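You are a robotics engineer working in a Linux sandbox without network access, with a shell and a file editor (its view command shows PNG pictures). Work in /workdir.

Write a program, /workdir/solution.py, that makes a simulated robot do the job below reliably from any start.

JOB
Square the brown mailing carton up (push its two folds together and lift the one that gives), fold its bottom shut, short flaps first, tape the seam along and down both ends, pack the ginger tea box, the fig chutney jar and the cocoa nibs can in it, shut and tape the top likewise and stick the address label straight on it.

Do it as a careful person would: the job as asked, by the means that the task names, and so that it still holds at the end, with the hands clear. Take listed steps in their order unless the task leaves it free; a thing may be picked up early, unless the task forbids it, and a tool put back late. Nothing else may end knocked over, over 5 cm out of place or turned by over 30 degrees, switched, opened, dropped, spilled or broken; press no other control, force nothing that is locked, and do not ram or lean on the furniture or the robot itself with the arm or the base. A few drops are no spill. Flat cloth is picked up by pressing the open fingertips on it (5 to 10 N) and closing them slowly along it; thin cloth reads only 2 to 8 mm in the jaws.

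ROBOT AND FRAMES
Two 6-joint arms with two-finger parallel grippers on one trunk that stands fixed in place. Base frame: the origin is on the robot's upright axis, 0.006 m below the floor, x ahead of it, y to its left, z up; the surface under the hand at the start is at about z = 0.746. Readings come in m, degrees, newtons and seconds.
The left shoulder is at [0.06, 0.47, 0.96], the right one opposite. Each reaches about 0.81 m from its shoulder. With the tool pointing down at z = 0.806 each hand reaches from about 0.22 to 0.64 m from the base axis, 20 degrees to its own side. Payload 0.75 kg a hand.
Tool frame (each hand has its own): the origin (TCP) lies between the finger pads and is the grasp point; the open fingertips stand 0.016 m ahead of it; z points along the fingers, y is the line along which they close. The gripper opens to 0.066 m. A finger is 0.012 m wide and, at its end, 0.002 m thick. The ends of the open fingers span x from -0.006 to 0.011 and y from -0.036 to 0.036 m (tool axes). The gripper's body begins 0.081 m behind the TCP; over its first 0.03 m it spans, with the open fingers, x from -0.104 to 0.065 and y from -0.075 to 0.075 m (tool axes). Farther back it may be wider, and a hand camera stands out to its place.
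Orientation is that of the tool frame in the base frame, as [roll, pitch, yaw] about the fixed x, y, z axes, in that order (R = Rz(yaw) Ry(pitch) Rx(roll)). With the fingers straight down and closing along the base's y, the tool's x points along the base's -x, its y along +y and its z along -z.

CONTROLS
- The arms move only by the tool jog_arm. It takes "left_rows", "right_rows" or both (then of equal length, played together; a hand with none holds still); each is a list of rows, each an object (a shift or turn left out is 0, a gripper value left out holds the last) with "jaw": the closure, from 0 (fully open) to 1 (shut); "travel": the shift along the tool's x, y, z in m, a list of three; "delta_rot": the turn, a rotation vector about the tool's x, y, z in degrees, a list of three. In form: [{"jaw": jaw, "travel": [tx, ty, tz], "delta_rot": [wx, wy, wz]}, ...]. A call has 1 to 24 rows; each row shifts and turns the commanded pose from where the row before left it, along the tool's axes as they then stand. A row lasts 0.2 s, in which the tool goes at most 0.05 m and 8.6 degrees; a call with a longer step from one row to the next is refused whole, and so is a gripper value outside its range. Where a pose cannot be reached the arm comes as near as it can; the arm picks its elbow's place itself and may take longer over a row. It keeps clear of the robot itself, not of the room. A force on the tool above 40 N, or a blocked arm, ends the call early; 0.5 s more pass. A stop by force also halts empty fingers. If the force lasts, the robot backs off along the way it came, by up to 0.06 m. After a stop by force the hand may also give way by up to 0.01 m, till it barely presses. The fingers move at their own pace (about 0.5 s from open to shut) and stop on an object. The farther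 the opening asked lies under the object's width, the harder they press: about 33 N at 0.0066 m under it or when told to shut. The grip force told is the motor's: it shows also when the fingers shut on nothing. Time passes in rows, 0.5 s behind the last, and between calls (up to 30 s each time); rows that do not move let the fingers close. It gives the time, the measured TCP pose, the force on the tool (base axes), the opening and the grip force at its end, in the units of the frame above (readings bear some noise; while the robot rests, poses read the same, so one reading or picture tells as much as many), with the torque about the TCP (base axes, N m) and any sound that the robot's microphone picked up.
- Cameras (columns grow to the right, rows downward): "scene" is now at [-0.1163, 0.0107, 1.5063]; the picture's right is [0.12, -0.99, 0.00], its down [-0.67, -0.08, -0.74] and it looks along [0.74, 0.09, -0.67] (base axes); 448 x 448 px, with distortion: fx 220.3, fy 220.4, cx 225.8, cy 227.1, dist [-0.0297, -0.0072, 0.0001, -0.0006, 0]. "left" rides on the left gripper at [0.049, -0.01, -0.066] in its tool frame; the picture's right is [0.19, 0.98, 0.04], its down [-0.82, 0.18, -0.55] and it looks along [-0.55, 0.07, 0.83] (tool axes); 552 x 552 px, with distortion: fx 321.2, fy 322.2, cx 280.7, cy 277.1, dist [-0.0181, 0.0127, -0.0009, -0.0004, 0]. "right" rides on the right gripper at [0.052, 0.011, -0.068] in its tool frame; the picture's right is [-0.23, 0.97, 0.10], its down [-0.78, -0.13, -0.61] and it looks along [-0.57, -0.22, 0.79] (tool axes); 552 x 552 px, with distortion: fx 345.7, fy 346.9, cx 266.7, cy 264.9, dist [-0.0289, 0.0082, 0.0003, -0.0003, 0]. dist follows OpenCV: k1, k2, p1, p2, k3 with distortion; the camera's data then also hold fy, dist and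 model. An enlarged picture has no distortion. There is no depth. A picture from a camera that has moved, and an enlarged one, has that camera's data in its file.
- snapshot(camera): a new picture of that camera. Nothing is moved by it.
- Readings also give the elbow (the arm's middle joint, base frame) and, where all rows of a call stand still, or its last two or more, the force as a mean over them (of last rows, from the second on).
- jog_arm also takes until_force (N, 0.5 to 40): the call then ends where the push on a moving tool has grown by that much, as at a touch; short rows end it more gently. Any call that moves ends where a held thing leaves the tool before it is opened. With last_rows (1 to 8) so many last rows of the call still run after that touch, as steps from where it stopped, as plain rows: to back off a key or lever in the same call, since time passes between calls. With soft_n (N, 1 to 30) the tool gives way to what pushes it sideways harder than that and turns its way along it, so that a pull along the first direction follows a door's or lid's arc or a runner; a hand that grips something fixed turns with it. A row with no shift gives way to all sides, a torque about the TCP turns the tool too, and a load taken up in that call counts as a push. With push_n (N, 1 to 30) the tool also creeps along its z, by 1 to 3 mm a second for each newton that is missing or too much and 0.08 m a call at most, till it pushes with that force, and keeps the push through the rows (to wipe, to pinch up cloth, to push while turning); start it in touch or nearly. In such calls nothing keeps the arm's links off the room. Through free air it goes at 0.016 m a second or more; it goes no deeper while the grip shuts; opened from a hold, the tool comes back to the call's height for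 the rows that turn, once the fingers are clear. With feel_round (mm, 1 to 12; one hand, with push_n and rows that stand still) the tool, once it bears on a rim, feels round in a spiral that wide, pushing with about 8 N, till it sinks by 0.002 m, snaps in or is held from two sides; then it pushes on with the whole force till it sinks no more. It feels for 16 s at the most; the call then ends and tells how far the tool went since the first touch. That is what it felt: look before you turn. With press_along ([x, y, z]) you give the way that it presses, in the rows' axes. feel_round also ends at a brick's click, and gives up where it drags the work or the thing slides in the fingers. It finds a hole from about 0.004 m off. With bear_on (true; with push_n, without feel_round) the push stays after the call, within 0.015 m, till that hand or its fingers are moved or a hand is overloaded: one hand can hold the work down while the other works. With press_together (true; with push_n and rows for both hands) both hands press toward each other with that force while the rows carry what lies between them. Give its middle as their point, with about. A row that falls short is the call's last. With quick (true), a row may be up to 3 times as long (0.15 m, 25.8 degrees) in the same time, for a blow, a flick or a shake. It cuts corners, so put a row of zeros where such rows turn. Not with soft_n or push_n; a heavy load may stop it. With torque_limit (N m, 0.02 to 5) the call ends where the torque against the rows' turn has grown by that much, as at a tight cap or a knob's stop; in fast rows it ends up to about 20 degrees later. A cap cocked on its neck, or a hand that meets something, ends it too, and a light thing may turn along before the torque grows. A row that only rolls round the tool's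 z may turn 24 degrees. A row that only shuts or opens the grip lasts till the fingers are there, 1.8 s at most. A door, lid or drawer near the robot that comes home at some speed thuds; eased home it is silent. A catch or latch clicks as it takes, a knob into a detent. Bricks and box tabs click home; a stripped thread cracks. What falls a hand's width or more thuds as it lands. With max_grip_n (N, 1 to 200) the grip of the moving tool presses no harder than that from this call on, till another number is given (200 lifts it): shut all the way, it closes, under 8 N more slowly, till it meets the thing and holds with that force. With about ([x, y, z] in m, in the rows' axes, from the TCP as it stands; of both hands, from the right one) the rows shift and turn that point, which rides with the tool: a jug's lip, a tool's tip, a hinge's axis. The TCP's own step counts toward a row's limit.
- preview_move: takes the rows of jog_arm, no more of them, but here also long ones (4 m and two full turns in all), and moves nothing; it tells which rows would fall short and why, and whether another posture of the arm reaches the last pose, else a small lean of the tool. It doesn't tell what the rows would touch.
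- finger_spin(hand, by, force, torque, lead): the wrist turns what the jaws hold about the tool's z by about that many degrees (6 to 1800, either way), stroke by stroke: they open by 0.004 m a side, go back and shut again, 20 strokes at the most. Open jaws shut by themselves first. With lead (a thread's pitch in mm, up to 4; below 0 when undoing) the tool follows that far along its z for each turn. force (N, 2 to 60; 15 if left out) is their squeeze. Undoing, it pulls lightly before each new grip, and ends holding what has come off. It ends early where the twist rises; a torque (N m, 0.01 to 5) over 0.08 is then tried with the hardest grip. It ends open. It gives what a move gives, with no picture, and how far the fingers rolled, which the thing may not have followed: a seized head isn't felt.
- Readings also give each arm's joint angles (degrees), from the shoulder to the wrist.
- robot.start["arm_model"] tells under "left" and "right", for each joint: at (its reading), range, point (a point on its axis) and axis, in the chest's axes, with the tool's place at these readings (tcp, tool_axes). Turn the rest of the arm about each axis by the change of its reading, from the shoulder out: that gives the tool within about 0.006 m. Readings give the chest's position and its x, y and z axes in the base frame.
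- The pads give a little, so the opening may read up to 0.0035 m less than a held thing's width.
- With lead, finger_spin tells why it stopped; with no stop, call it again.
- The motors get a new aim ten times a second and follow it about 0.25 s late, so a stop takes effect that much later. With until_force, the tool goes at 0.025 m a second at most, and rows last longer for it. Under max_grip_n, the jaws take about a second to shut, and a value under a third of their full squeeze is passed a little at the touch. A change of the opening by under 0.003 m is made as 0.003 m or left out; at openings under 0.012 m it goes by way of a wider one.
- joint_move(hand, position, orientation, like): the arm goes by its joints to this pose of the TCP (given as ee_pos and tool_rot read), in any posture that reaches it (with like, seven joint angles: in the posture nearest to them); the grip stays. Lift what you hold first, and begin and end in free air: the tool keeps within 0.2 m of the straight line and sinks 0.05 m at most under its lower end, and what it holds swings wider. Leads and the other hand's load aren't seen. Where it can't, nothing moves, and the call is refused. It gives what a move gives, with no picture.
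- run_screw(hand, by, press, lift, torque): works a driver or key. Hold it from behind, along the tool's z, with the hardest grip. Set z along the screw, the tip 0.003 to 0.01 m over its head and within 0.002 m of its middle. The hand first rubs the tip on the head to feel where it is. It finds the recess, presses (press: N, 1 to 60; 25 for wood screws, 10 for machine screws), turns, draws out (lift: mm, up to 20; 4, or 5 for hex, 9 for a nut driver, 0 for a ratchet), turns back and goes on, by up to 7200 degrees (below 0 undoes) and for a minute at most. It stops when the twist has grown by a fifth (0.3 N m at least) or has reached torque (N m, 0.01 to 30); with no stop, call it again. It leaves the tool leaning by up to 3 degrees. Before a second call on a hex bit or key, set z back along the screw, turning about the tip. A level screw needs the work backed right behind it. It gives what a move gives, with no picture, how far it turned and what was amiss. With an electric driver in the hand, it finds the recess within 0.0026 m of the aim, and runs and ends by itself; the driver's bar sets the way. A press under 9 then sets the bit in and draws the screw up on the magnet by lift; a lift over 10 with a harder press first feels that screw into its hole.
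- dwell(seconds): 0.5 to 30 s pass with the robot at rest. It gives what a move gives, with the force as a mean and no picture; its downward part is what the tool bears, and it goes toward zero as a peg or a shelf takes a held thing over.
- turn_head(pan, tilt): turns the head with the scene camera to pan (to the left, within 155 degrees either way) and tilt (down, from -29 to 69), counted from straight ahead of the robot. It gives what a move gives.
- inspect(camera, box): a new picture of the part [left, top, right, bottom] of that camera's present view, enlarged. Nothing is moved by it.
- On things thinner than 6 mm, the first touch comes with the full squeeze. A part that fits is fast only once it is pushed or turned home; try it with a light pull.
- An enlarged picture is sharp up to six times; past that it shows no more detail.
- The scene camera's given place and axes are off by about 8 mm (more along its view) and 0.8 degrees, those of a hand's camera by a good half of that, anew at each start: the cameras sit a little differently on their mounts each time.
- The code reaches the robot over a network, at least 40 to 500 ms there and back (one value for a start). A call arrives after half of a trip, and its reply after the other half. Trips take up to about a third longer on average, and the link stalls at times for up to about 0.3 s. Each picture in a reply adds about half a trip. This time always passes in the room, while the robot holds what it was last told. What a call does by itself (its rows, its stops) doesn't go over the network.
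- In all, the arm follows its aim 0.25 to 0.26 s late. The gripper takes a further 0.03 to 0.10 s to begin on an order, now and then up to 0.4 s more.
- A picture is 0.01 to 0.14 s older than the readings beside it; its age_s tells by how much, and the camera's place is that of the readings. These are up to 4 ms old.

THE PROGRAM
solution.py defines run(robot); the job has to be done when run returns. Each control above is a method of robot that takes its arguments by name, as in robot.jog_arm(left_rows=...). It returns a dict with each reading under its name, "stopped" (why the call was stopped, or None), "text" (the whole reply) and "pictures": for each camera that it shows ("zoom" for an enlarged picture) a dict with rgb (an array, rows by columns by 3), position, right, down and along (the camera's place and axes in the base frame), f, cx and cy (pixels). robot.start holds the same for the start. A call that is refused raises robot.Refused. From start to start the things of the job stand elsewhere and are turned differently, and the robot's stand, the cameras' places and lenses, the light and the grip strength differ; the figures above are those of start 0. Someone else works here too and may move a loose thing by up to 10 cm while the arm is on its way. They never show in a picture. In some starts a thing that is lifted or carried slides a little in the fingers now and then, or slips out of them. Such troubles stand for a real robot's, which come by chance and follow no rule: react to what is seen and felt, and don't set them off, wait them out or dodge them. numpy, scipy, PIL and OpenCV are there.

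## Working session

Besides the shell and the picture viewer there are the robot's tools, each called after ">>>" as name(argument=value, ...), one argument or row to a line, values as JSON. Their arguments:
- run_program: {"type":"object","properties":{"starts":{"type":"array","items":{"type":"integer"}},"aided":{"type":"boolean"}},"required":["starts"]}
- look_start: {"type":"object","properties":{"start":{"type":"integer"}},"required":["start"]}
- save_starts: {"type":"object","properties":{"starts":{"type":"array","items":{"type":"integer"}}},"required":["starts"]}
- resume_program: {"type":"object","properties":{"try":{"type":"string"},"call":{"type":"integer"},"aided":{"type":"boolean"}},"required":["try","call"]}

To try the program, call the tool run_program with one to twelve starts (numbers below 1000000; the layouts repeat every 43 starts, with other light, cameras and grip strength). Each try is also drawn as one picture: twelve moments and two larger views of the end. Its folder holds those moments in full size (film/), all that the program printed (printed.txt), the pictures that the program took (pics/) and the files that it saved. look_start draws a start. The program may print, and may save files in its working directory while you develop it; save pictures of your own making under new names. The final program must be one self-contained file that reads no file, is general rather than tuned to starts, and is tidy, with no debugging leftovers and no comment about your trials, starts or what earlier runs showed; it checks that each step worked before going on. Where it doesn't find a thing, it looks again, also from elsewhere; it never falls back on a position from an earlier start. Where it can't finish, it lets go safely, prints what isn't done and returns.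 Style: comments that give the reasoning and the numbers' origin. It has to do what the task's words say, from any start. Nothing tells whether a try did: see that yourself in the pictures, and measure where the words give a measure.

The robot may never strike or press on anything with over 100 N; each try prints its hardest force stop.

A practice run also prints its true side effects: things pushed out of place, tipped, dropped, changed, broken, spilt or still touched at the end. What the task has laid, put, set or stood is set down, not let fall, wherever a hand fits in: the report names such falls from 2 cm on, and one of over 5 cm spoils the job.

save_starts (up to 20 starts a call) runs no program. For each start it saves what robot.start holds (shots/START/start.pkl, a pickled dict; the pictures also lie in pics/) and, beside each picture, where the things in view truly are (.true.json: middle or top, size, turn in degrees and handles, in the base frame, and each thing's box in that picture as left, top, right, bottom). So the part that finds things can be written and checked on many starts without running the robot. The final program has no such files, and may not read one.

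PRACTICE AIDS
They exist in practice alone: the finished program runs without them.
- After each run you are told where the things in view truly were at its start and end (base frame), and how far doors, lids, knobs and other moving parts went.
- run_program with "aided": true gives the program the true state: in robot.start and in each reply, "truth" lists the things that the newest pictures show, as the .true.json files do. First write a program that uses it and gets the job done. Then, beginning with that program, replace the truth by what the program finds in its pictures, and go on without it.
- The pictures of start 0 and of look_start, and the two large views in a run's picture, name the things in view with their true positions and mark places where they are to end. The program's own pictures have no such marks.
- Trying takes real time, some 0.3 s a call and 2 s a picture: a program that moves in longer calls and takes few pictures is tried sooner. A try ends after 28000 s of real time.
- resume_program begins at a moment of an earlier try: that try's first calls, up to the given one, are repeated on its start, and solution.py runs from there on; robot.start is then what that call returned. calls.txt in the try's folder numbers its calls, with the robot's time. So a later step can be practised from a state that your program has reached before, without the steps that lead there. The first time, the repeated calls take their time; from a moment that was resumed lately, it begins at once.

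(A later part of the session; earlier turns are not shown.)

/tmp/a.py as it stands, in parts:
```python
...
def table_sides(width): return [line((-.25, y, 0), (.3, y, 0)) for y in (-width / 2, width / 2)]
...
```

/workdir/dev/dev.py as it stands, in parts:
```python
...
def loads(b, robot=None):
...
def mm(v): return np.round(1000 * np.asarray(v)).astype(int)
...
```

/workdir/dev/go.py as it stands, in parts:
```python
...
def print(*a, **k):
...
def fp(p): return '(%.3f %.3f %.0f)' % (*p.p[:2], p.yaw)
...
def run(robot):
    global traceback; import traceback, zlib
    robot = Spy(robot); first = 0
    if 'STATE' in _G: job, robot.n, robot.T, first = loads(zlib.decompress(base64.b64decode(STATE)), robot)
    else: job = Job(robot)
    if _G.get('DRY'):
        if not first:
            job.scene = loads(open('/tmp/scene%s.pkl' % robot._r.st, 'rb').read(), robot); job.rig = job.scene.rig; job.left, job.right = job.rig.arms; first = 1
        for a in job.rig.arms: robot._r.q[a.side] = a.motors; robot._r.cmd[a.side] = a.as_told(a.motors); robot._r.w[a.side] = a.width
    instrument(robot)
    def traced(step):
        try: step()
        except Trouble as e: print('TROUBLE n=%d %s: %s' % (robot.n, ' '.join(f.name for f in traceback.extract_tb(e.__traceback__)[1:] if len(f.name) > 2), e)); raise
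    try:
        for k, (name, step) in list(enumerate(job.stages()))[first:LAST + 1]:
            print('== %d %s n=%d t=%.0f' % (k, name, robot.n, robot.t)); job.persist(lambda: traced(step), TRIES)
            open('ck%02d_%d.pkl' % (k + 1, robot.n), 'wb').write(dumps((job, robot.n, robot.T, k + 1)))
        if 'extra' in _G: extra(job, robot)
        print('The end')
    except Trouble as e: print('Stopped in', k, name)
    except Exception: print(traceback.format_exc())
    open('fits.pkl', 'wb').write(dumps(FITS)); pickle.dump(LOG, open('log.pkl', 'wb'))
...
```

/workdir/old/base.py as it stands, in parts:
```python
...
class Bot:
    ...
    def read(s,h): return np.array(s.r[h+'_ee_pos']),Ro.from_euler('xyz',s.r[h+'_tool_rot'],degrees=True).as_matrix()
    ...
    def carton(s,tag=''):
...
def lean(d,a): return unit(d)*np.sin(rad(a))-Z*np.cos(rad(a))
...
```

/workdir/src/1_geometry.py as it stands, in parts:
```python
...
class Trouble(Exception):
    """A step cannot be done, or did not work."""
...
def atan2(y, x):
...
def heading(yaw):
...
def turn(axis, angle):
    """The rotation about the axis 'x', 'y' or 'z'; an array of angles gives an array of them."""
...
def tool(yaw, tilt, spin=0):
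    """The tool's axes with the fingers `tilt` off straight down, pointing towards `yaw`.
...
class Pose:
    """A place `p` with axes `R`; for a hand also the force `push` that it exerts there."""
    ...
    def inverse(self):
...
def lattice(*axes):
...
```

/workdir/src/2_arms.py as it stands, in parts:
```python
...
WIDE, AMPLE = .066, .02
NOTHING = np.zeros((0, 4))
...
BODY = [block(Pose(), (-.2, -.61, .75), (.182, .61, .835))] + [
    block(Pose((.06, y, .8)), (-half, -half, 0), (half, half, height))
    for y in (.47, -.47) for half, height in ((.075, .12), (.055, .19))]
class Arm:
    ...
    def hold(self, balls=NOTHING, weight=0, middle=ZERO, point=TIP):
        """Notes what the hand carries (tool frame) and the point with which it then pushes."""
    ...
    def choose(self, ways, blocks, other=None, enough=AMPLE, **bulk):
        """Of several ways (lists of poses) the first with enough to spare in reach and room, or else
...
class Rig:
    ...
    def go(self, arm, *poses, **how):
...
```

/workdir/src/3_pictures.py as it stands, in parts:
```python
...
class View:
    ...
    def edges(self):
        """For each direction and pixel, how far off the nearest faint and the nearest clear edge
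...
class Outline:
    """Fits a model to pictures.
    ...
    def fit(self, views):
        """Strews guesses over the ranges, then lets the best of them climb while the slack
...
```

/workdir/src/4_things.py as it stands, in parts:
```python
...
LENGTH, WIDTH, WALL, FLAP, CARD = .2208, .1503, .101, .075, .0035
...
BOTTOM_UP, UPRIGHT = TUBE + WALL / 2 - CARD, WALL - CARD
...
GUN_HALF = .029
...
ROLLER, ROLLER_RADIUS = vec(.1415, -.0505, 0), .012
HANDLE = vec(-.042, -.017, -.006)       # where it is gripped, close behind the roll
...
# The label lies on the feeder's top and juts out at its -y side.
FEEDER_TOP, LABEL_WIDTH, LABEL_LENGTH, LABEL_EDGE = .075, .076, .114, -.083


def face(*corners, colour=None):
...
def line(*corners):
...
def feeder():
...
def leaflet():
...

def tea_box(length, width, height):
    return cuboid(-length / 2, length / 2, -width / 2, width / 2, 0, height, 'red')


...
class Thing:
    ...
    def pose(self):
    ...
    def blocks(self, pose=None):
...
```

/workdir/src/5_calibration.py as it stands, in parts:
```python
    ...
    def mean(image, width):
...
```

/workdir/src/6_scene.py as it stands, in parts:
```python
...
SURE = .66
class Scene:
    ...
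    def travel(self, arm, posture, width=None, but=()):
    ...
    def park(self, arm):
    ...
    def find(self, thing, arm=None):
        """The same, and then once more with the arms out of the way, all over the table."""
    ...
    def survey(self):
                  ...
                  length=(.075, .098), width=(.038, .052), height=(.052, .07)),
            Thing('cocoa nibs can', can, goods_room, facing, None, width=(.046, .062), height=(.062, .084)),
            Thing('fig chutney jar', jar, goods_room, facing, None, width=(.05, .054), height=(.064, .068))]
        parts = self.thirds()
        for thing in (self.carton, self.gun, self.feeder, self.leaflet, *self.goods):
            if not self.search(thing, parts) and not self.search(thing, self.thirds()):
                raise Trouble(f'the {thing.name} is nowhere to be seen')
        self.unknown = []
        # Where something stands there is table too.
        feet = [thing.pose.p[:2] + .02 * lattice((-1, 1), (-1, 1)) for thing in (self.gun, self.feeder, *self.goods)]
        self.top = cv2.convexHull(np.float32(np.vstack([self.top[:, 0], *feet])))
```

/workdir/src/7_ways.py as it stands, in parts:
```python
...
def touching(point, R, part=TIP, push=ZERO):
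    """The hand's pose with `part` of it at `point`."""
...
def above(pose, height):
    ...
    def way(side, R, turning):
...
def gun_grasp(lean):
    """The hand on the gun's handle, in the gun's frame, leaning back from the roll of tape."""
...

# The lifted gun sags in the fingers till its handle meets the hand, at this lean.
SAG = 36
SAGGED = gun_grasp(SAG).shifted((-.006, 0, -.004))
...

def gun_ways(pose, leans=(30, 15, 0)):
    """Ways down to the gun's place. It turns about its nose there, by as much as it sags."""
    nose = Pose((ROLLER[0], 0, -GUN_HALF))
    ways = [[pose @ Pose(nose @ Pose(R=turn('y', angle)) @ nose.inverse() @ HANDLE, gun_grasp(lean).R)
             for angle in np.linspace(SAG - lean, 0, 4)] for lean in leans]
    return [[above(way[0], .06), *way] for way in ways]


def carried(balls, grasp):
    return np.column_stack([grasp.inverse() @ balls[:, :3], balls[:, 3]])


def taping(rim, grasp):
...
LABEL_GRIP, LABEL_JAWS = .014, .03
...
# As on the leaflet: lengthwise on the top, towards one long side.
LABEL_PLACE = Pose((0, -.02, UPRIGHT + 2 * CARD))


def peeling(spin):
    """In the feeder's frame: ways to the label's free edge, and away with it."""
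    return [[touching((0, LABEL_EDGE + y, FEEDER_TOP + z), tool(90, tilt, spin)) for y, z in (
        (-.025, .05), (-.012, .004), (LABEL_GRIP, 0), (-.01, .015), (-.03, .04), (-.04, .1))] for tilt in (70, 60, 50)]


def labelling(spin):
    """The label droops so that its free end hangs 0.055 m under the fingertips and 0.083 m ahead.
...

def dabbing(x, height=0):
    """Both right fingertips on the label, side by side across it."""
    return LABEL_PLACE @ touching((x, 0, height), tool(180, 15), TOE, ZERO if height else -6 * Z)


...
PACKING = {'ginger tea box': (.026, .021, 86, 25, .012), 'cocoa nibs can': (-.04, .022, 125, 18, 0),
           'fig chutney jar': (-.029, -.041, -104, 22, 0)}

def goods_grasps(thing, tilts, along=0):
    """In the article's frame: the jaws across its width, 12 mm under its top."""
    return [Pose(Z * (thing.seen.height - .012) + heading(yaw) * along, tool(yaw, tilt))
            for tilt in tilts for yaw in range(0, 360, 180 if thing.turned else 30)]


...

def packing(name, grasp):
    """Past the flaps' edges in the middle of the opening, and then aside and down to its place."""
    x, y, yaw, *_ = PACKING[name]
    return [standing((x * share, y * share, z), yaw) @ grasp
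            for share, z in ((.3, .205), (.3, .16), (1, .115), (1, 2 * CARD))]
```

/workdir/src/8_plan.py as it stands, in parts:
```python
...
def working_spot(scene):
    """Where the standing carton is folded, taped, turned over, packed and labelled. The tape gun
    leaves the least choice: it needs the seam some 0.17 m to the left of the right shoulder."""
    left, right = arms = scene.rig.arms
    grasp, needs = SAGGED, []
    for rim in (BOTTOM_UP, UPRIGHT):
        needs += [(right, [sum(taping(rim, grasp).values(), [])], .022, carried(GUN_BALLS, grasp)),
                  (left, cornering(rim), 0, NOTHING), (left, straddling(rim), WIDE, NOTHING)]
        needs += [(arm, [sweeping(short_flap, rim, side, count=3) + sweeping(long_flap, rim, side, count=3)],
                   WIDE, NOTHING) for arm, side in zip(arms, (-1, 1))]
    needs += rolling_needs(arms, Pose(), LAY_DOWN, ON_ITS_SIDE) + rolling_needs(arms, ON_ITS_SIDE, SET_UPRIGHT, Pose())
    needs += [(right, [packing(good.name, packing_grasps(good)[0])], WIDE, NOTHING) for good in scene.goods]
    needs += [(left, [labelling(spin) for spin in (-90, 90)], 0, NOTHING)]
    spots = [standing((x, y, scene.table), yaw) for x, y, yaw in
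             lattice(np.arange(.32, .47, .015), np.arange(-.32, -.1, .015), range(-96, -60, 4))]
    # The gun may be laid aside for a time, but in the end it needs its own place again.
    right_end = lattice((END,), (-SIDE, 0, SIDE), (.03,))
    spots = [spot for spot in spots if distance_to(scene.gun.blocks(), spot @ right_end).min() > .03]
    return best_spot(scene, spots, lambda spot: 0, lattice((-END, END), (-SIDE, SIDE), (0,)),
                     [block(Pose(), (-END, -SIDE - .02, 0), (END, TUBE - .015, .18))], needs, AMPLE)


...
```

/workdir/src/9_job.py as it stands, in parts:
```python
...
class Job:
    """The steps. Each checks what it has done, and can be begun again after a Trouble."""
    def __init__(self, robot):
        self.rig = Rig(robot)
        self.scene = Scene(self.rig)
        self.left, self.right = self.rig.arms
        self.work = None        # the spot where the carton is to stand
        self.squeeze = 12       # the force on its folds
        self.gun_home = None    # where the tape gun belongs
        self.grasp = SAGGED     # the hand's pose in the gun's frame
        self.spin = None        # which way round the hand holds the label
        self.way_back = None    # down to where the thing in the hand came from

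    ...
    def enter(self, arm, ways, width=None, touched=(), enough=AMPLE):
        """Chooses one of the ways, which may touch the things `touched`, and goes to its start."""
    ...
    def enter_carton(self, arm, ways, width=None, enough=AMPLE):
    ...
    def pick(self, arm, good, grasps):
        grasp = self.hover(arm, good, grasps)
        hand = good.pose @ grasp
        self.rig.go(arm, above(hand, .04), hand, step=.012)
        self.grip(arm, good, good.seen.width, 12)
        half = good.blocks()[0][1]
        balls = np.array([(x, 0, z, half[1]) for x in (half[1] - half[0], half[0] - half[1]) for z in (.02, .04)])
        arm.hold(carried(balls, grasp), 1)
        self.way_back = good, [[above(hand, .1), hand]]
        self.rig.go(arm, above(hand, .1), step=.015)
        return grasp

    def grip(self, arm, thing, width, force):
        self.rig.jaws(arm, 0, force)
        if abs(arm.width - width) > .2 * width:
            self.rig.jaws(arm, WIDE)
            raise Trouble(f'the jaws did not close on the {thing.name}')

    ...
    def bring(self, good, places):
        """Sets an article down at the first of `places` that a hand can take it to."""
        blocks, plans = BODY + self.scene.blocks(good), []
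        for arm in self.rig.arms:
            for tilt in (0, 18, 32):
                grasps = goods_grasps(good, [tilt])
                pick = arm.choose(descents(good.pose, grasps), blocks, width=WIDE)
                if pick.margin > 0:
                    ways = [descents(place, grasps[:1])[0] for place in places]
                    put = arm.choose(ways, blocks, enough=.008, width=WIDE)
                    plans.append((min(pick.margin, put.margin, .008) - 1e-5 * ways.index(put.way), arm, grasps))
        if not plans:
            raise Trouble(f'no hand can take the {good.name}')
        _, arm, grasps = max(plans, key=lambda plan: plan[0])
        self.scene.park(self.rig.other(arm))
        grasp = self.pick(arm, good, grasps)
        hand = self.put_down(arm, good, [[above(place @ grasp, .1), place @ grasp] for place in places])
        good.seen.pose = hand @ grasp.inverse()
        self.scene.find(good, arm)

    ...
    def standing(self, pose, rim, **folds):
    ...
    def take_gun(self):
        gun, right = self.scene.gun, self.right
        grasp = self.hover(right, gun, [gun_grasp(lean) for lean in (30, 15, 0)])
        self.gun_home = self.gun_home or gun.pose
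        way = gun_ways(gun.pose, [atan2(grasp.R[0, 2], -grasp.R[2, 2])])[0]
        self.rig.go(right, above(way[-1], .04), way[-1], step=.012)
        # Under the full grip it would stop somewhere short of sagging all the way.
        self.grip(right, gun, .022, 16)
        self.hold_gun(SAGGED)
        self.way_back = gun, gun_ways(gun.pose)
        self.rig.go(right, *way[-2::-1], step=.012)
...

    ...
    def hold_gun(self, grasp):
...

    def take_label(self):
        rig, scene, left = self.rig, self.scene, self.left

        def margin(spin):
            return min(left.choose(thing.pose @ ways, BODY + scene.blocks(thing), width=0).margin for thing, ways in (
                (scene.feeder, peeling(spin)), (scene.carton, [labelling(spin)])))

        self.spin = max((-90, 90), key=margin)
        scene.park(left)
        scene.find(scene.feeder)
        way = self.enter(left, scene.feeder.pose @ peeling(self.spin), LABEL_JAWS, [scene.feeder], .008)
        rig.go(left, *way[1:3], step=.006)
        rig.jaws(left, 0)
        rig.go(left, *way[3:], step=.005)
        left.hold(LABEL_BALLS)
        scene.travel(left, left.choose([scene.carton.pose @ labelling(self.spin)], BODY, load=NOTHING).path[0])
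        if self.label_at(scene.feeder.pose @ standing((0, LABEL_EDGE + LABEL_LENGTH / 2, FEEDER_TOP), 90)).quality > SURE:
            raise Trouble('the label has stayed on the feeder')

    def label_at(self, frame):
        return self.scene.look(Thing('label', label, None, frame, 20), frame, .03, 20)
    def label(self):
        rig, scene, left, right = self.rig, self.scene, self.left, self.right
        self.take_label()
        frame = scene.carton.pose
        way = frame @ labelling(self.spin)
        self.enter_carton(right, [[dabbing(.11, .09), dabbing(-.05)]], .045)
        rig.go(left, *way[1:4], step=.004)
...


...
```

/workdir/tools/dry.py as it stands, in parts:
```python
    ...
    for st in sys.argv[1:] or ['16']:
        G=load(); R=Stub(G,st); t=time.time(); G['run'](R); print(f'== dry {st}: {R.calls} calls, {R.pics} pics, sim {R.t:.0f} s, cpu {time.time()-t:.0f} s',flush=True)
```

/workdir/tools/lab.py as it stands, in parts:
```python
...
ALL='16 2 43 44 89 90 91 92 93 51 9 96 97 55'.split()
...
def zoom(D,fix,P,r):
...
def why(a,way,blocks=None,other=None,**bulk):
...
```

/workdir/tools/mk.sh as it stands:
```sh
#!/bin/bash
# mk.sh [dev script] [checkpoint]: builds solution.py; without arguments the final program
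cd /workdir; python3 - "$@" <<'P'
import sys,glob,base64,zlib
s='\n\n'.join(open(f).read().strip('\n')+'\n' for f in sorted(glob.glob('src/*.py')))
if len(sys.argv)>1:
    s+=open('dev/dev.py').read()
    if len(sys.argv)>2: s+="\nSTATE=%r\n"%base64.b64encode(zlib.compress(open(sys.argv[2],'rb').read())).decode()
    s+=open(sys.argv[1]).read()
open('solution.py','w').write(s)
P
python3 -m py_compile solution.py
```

```bash
cd /workdir; python3 - <<'E'
import sys; sys.path.insert(0,'tools'); from ed import *
sub("def tea_box(length","""def table_sides():
    return [line((-.25, y, 0), (.3, y, 0)) for y in (-TABLE_HALF, TABLE_HALF)]


def tea_box(length""")
sub("FEEDER_TOP, LABEL_WIDTH, LABEL_LENGTH, LABEL_EDGE = .075, .076, .114, -.083\n","FEEDER_TOP, LABEL_WIDTH, LABEL_LENGTH, LABEL_EDGE = .075, .076, .114, -.083\nTABLE_HALF = .6\n")
cut("        # Where something stands there is table too.",None,'''        self.widen_table()

    def widen_table(self):
        """The calibration has seen the table's front part; adds the rest, up to its side edges."""
        outline = Outline(table_sides, self.leaflet.pose, y=.15, yaw=14)
        seen = outline.fit([self.zoom(outline.extent)])
        if seen.quality > SURE:
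            front = ((self.top[:, 0] - seen.pose.p[:2]) @ seen.pose.R[:2, 0]).min()
            corners = seen.pose @ lattice((front + .05, .1), (.02 - TABLE_HALF, TABLE_HALF - .02), (0,))
            self.top = cv2.convexHull(np.float32(np.vstack([self.top[:, 0], corners[:, :2]])))
''')
cut("def gun_ways(pose,","\n\n\ndef carried",'''def gun_ways(pose, leans=LEANS):
    """Ways down to the gun's place. It turns about its nose there, by as much as it sags."""
    def hand(lean, share):
        lifted = max(lean, 0)
        gun = nose @ Pose(R=turn('y', share * (SAG - lifted))) @ nose.inverse()
        return pose @ Pose(gun @ HANDLE, gun_grasp(lean + share * (lifted - lean)).R)

    nose = Pose((ROLLER[0], 0, -GUN_HALF))
    return [[above(hand(lean, 1), .06), *[hand(lean, share) for share in np.linspace(1, 0, 4)]] for lean in leans]''')
sub("""# The lifted gun sags in the fingers till its handle meets the hand, at this lean.
""","""# The hand leans back as far as the robot's body lets it. When lifted, the gun sags in the fingers
# till its handle meets the hand, at a lean of 36 degrees.
LEANS = 30, 15, 0, -10, -20
""")
sub("[gun_grasp(lean) for lean in (30, 15, 0)]","[gun_grasp(lean) for lean in LEANS]")
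cut("def goods_grasps(thing, tilts","\n\n\ndef packing(name",'''def goods_grasps(thing, tilt, along=0):
    """In the article's frame: the jaws across its width, 12 mm under its top. Close by the robot's
    plate the hand may also have to lean sideways; the jaws then tip the box into line."""
    grasps = [Pose(Z * (thing.seen.height - .012) + heading(yaw) * along, tool(yaw, tilt))
              for yaw in range(0, 360, 180 if thing.turned else 30)]
    return grasps + [Pose(grasp.p, turn('x', lean) @ grasp.R) for lean in (10, -10, 20, -20) for grasp in grasps if thing.turned]


def in_line(thing, grasp):
    return Pose(grasp.p, turn('x', -atan2(grasp.R[1, 2], -grasp.R[2, 2])) @ grasp.R) if thing.turned else grasp


def packing_grasps(thing):
    return goods_grasps(thing, *PACKING[thing.name][3:])


def descents(place, grasps):
    return [place @ [above(grasp @ Pose(-.05 * Z), .06), above(grasp, .06), grasp] for grasp in grasps]''')
sub("grasps = goods_grasps(good, [tilt])","grasps = goods_grasps(good, tilt)")
cut("        hand = good.pose @ grasp\n        self.rig.go(arm, above(hand, .04), hand, step=.012)\n        self.grip(arm, good","    def grip(","""        way = descents(good.pose, [grasp])[0]
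        self.rig.go(arm, *way[1:], step=.012)
        self.grip(arm, good, good.seen.width, 12)
        grasp, half = in_line(good, grasp), good.blocks()[0][1]
        balls = np.array([(x, 0, z, half[1]) for x in (half[1] - half[0], half[0] - half[1]) for z in (.02, .04)])
        arm.hold(carried(balls, grasp), 1)
        self.way_back = good, [way]
        self.rig.go(arm, *way[1::-1], step=.015)
        return grasp

""")
sub("[[above(place @ grasp, .1), place @ grasp] for place in places]","[descents(place, [grasp])[0] for place in places]")
sub("job.left, job.right = job.rig.arms; first = 1\n","job.left, job.right = job.rig.arms; first = 1; job.scene.widen_table()\n")
E
cat > tools/dryall.sh <<'E'
#!/bin/bash
cd /workdir; tools/mk.sh dev/go.py; export OMP_NUM_THREADS=1; rm -f /tmp/dry/*/log.txt; echo ${@:-16 2 43 44 89 90 91 92 93 51 9 96 97 55} | tr ' ' '\n' | xargs -P2 -I{} sh -c 'tools/dry.py {} > /tmp/dry_{}.txt 2>&1; cat /tmp/dry_{}.txt' | grep -v "^The end\|^Stopped" | cut -c1-200
E
chmod +x tools/dryall.sh; sed -i "s#        G=load(); R=Stub#        os.makedirs('/tmp/dry/'+st,exist_ok=True); os.chdir('/tmp/dry/'+st); G=load(); R=Stub#" tools/dry.py; tools/dryall.sh
```

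```text
== dry 2: 243 calls, 11 pics, sim 791 s, cpu 12 s
== dry 16: 243 calls, 11 pics, sim 815 s, cpu 14 s
== dry 44: 263 calls, 11 pics, sim 856 s, cpu 13 s
== dry 43: 260 calls, 11 pics, sim 833 s, cpu 16 s
== dry 90: 253 calls, 11 pics, sim 847 s, cpu 14 s
== dry 89: 271 calls, 11 pics, sim 869 s, cpu 15 s
TROUBLE n=228 label take_label enter: the left hand has no room or no reach for its way
== dry 92: 228 calls, 9 pics, sim 729 s, cpu 11 s
TROUBLE n=246 label take_label enter: the left hand has no room or no reach for its way
== dry 91: 246 calls, 9 pics, sim 779 s, cpu 14 s
== dry 93: 240 calls, 11 pics, sim 785 s, cpu 11 s
== dry 51: 243 calls, 11 pics, sim 778 s, cpu 12 s
TROUBLE n=17 square_up make_room clear bring put_down enter: the right hand has no room or no reach for its way
== dry 9: 17 calls, 1 pics, sim 47 s, cpu 6 s
== dry 96: 267 calls, 11 pics, sim 889 s, cpu 15 s
== dry 97: 263 calls, 11 pics, sim 861 s, cpu 12 s
TROUBLE n=221 label take_label enter: the left hand has no room or no reach for its way
== dry 55: 221 calls, 9 pics, sim 702 s, cpu 11 s
```

```bash
cd /workdir; cat > /tmp/a.py <<'E'
exec(open('/workdir/tools/lab.py').read())
import glob,os
for st in ALL:
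    f=sorted(glob.glob(f'/tmp/dry/{st}/ck12*'),key=os.path.getmtime)
    if not f: continue
    job=loads(open(f[-1],'rb').read())[0]; sc=job.scene; F=sc.feeder.pose
    print(st,fp(F),fp(sc.carton.pose),[int(mm(a.choose(F@peeling(s),BODY+sc.blocks(sc.feeder),width=LABEL_JAWS).margin)) for a in job.rig.arms for s in(-90,90)],[int(mm(job.left.choose([sc.carton.pose@labelling(s)],BODY+sc.blocks(sc.carton),width=0).margin)) for s in(-90,90)])
    if st in('91','92','55'):
        for s in(-90,90):
            for w in peeling(s)[::2]: print('    ',why(job.left,F@w,BODY+sc.blocks(sc.feeder),width=LABEL_JAWS))
E
OMP_NUM_THREADS=1 python3 /tmp/a.py; cat /tmp/dry/9/log.txt; grep -h enter /tmp/dry/*/log.txt | awk '$4<0.006' | sed 's/\[[^]]*\]//' | cut -c1-100
```

```text
16 (0.564 0.143 -70) (0.365 -0.215 -76) [20, 20, -1, 2] [17, 15]
2 (0.528 -0.003 -120) (0.350 -0.230 -76) [20, 20, -67, -61] [12, 11]
43 (0.612 0.152 -113) (0.365 -0.215 -76) [20, 20, -199, -193] [16, 14]
44 (0.547 -0.009 -106) (0.350 -0.245 -76) [20, 20, 3, 8] [10, 9]
89 (0.548 0.158 -99) (0.350 -0.215 -76) [20, 20, -116, -110] [13, 12]
90 (0.635 0.079 -76) (0.395 -0.200 -72) [20, 18, -1, 2] [12, 11]
91 (0.546 -0.028 -84) (0.380 -0.185 -68) [-13, -15, -13, -15] [6, 6]
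     bend+1 span 0.573@2 joint2 left 3@2 q5 67@2 leap 7 clear -0.019@2
     bend-1 span 0.579@2 joint2 left 7@2 q5 64@2 leap 5 clear -0.013@2
     bend+1 span 0.578@2 joint2 left 1@2 q5 68@2 leap 7 clear -0.019@2
     bend+1 span 0.585@2 joint2 left 5@2 q5 65@2 leap 5 clear -0.015@2
92 (0.523 -0.043 -88) (0.380 -0.185 -68) [-8, -10, -8, -10] [7, 7]
     bend+1 span 0.554@2 joint2 left 8@2 q5 64@2 leap 7 clear -0.019@2
     bend-1 span 0.562@2 joint2 left 12@2 q5 59@2 leap 6 clear -0.009@2
     bend-1 span 0.559@2 joint2 left 6@2 q5 65@2 leap 7 clear -0.019@2
     bend+1 span 0.568@2 joint2 left 11@2 q5 60@2 leap 6 clear -0.011@2
93 (0.574 0.031 -98) (0.350 -0.215 -76) [20, 20, -10, -4] [13, 12]
51 (0.574 -0.008 -99) (0.365 -0.215 -76) [20, 20, 12, 15] [15, 14]
96 (0.537 0.063 -99) (0.350 -0.215 -76) [20, 20, -26, -21] [13, 12]
97 (0.468 0.073 -65) (0.395 -0.215 -72) [20, 20, 20, 20] [10, 9]
55 (0.569 -0.067 -88) (0.395 -0.200 -72) [-23, -23, -25, -27] [13, 12]
     bend-1 span 0.599@2 joint2 left -8@2 q5 65@2 leap 10 clear -0.025@2
     bend-1 span 0.606@2 joint2 left -10@2 q5 67@1 leap 18 clear -0.023@2
     bend-1 span 0.605@2 joint2 left -13@2 q5 67@2 leap 16 clear -0.027@2
     bend-1 span 0.606@2 joint2 left -10@2 q5 70@1 leap 12 clear -0.021@1
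== 1 square the carton up n=1 t=0
  spot (0.350 -0.215 -76) 0.014 ['gin', 'coc', 'fig'] 2s
  spot (0.391 -0.202 -90) 0.013 ['gin', 'fig'] 1s
  17 enter right -0.005 #5 [ 37.  53.  41.  21.  61. -43.] ['bring', 'put_down']
TROUBLE n=17 square_up make_room clear bring put_down enter: the right hand has no room or no reach for its way
Stopped in 1 square the carton up
  69 enter right 0.004 #4  ['take_gun', 'hover']
  74 enter right -0.003 #29  ['g', 'gauge_gun']
  182 enter right 0.004 #4  ['take_gun', 'hover']
  74 enter right -0.003 #15  ['g', 'gauge_gun']
  221 enter left -0.023 #2  ['label', 'take_label']
  17 enter right -0.005 #5  ['bring', 'put_down']
  159 enter right 0.005 #3  ['pick', 'hover']
  246 enter left -0.013 #2  ['label', 'take_label']
  15 enter left 0.004 #8  ['pick', 'hover']
  228 enter left -0.008 #1  ['label', 'take_label']
  1 enter right 0.004 #1  ['take_gun', 'hover']
  11 enter left 0.000 #8  ['pick', 'hover']
  86 enter right 0.001 #29  ['g', 'gauge_gun']
```

```bash
cd /workdir; python3 - <<'E'
import sys; sys.path.insert(0,'tools'); from ed import *
cut("def peeling(spin):","def dabbing",'''# How the hand may hold it: the jaws one above the other, and the fingers along it or at an angle.
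PINCHES = [turn('x', angle) @ turn('z', spin) for angle in (0, -15, 15, -30) for spin in (-90, 90)]


def peeling(pinch):
    """In the feeder's frame: ways to the label's free edge, and away with it."""
    return [[touching((0, LABEL_EDGE + y, FEEDER_TOP + z), tool(90, tilt) @ pinch) for y, z in (
        (-.025, .05), (-.012, .004), (LABEL_GRIP, 0), (-.01, .015), (-.03, .04), (-.04, .1))] for tilt in (70, 60)]


def labelling(pinch):
    """The label droops so that its free end hangs 0.055 m under the fingertips and 0.083 m ahead.
    That end is put down first; then the hand sinks in an arc about it."""
    return LABEL_PLACE @ [touching((LABEL_LENGTH / 2 - back, 0, z), tool(0, tilt) @ pinch) for back, z, tilt in (
        (.083, .11, 70), (.083, .055, 70), (.094, .03, 67), (.099, .007, 64), (.135, .025, 64), (.17, .08, 64))]


''')
sub("LABEL_PLACE = Pose((0, -.02, UPRIGHT + 2 * CARD))\n\n\n","LABEL_PLACE = Pose((0, -.02, UPRIGHT + 2 * CARD))\n")
sub("[labelling(spin) for spin in (-90, 90)]","[labelling(PINCHES[0])]")
sub("        self.spin = None        # which way round the hand holds the label\n","")
cut("    def take_label(self):","        rig.go(left, *way[1:3], step=.006)",'''    def take_label(self):
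        """Peels the label off and brings it over the carton. Gives the way to lay it."""
        rig, scene, left = self.rig, self.scene, self.left

        def margin(pinch):
            return min(.008, *(left.choose(thing.pose @ ways, BODY + scene.blocks(thing), width=0).margin
                               for thing, ways in ((scene.feeder, peeling(pinch)), (scene.carton, [labelling(pinch)]))))

        scene.park(left)
        scene.find(scene.feeder)
        pinch = max(PINCHES, key=margin)
        way = self.enter(left, scene.feeder.pose @ peeling(pinch), LABEL_JAWS, [scene.feeder], .004)
''')
sub("""        scene.travel(left, left.choose([scene.carton.pose @ labelling(self.spin)], BODY, load=NOTHING).path[0])
""","""        way = self.enter_carton(left, [labelling(pinch)])
""")
sub("""            raise Trouble('the label has stayed on the feeder')
""","""            raise Trouble('the label has stayed on the feeder')
        return way
""")
sub("""        self.take_label()
        frame = scene.carton.pose
        way = frame @ labelling(self.spin)
""","""        way, frame = self.take_label(), scene.carton.pose
""")
E
tools/mk.sh dev/go.py; cat > /tmp/a.py <<'E'
exec(open('/workdir/tools/lab.py').read())
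import glob,os
def ck(st,k): return loads(open(sorted(glob.glob(f'/tmp/dry/{st}/ck{k}*'),key=os.path.getmtime)[-1],'rb').read())[0]
for st in '91 92 55 16'.split():
    job=ck(st,12); sc=job.scene; F=sc.feeder.pose
    print(st,[int(mm(job.left.choose(F@peeling(s),BODY+sc.blocks(sc.feeder),width=LABEL_JAWS).margin)) for s in PINCHES],[int(mm(job.left.choose([sc.carton.pose@labelling(s)],BODY+sc.blocks(sc.carton),width=0).margin)) for s in PINCHES])
G=lattice((112, 100), (-70, -85), (.3, .36,.42), (-.5,-.42, -.34), (.35,.4, .45)); M=[]
for st in ALL:
    if st=='9': continue
    job=ck(st,'04'); sc=job.scene; job.hold_gun(SAGGED); job.right.width=.022
    M.append([job.right.choose([[standing((x, y, sc.table + z), yaw) @ Pose(R=turn('y', slope) @ turn('x', 90)) @ SAGGED]],BODY+sc.blocks(sc.gun)).margin for slope, yaw, z, y, x in G])
M=np.array(M); print(mm(M.max(1)))
for k in np.argsort(-M.mean(0))[:12]: print(G[k],mm(M[:,k]))
E
OMP_NUM_THREADS=1 python3 /tmp/a.py; cat > /tmp/e.py <<'E'
_b=Job.bring
def b(s,good,places):
    _print(good.name,fp(good.pose),len(places),[fp(p) for p in places[::2][:20]])
    for arm in s.rig.arms: _print([int(mm(arm.choose(descents(good.pose,goods_grasps(good,t)),BODY+s.scene.blocks(good),width=WIDE).margin)) for t in(0,18,32)])
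    _b(s,good,places)
Job.bring=b
E
cat dev/go.py /tmp/e.py > /tmp/x.py; tools/mk.sh /tmp/x.py; OMP_NUM_THREADS=1 tools/dry.py 9
```

```text
91 [-13, -15, -34, -39, 1, 3, -89, -95] [6, 6, 20, 20, 20, 20, 20, 11]
92 [-8, -10, -29, -29, 1, 3, -70, -76] [7, 7, 20, 20, 20, 20, 20, 12]
55 [-25, -29, -59, -65, -8, -10, -115, -121] [13, 12, 15, 16, 20, 20, 20, 11]
16 [20, 20, 20, 19, 20, 20, -21, -31] [17, 15, 12, 13, 20, 20, 20, 10]
[20 20 20 20 20 20 20 20 20 20 20 20 20]
[112.  -70.    0.3  -0.5   0.4] [20 20 20 20 20 20 20 20 20 20 20 20 20]
[112.   -70.     0.3   -0.5    0.45] [20 20 20 20 20 20 20 20 20 20 20 20 20]
[112.   -70.     0.36  -0.5    0.4 ] [20 20 20 20 20 20 20 20 20 20 20 20 20]
[112.   -70.     0.36  -0.5    0.45] [20 20 20 20 20 20 20 20 20 20 20 20 20]
[112.   -70.     0.42  -0.5    0.45] [20 20 20 20 20 20 20 20 20 20 20 20 20]
[112.   -70.     0.42  -0.34   0.45] [20 20 20 20 20 20 20 20 20 20 20 20 20]
[112.  -85.    0.3  -0.5   0.4] [20 20 20 20 20 20 20 20 20 20 20 20 20]
[112.   -85.     0.3   -0.5    0.45] [20 20 20 20 20 20 20 20 20 20 20 20 20]
[112.   -70.     0.42  -0.34   0.35] [20 20 20 20 20 20 20 20 20 20 20 20 20]
[112.   -70.     0.42  -0.34   0.4 ] [20 20 20 20 20 20 20 20 20 20 20 20 20]
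[112.   -70.     0.42  -0.42   0.45] [20 20 20 20 20 20 20 20 20 20 20 20 20]
[112.   -70.     0.42  -0.42   0.4 ] [20 20 20 20 20 20 20 20 20 20 20 20 20]
cocoa nibs can (0.358 0.162 -90) 912 ['(0.560 0.000 43)', '(0.560 0.000 163)', '(0.560 0.000 -77)', '(0.580 -0.020 41)', '(0.580 -0.020 161)', '(0.580 -0.020 -79)', '(0.580 0.000 42)', '(0.580 0.000 162)', '(0.580 0.000 -78)', '(0.600 -0.020 40)', '(0.600 -0.020 160)', '(0.600 -0.020 -80)', '(0.240 0.220 75)', '(0.240 0.220 -165)', '(0.240 0.220 -45)', '(0.580 0.020 43)', '(0.580 0.020 163)', '(0.580 0.020 -77)', '(0.600 0.000 41)', '(0.600 0.000 161)']
[20, 20, 20]
[-121, -49, -3]
fig chutney jar (0.349 0.071 -90) 864 ['(0.560 0.000 43)', '(0.560 0.000 163)', '(0.560 0.000 -77)', '(0.580 -0.020 41)', '(0.580 -0.020 161)', '(0.580 -0.020 -79)', '(0.580 0.000 42)', '(0.580 0.000 162)', '(0.580 0.000 -78)', '(0.600 -0.020 40)', '(0.600 -0.020 160)', '(0.600 -0.020 -80)', '(0.580 0.020 43)', '(0.580 0.020 163)', '(0.580 0.020 -77)', '(0.600 0.000 41)', '(0.600 0.000 161)', '(0.600 0.000 -79)', '(0.620 -0.020 39)', '(0.620 -0.020 159)']
[20, 20, 20]
[-36, 20, 19]
TROUBLE n=17 square_up make_room clear bring put_down enter: the right hand has no room or no reach for its way
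Stopped in 1 square the carton up
== dry 9: 17 calls, 1 pics, sim 47 s, cpu 6 s
```

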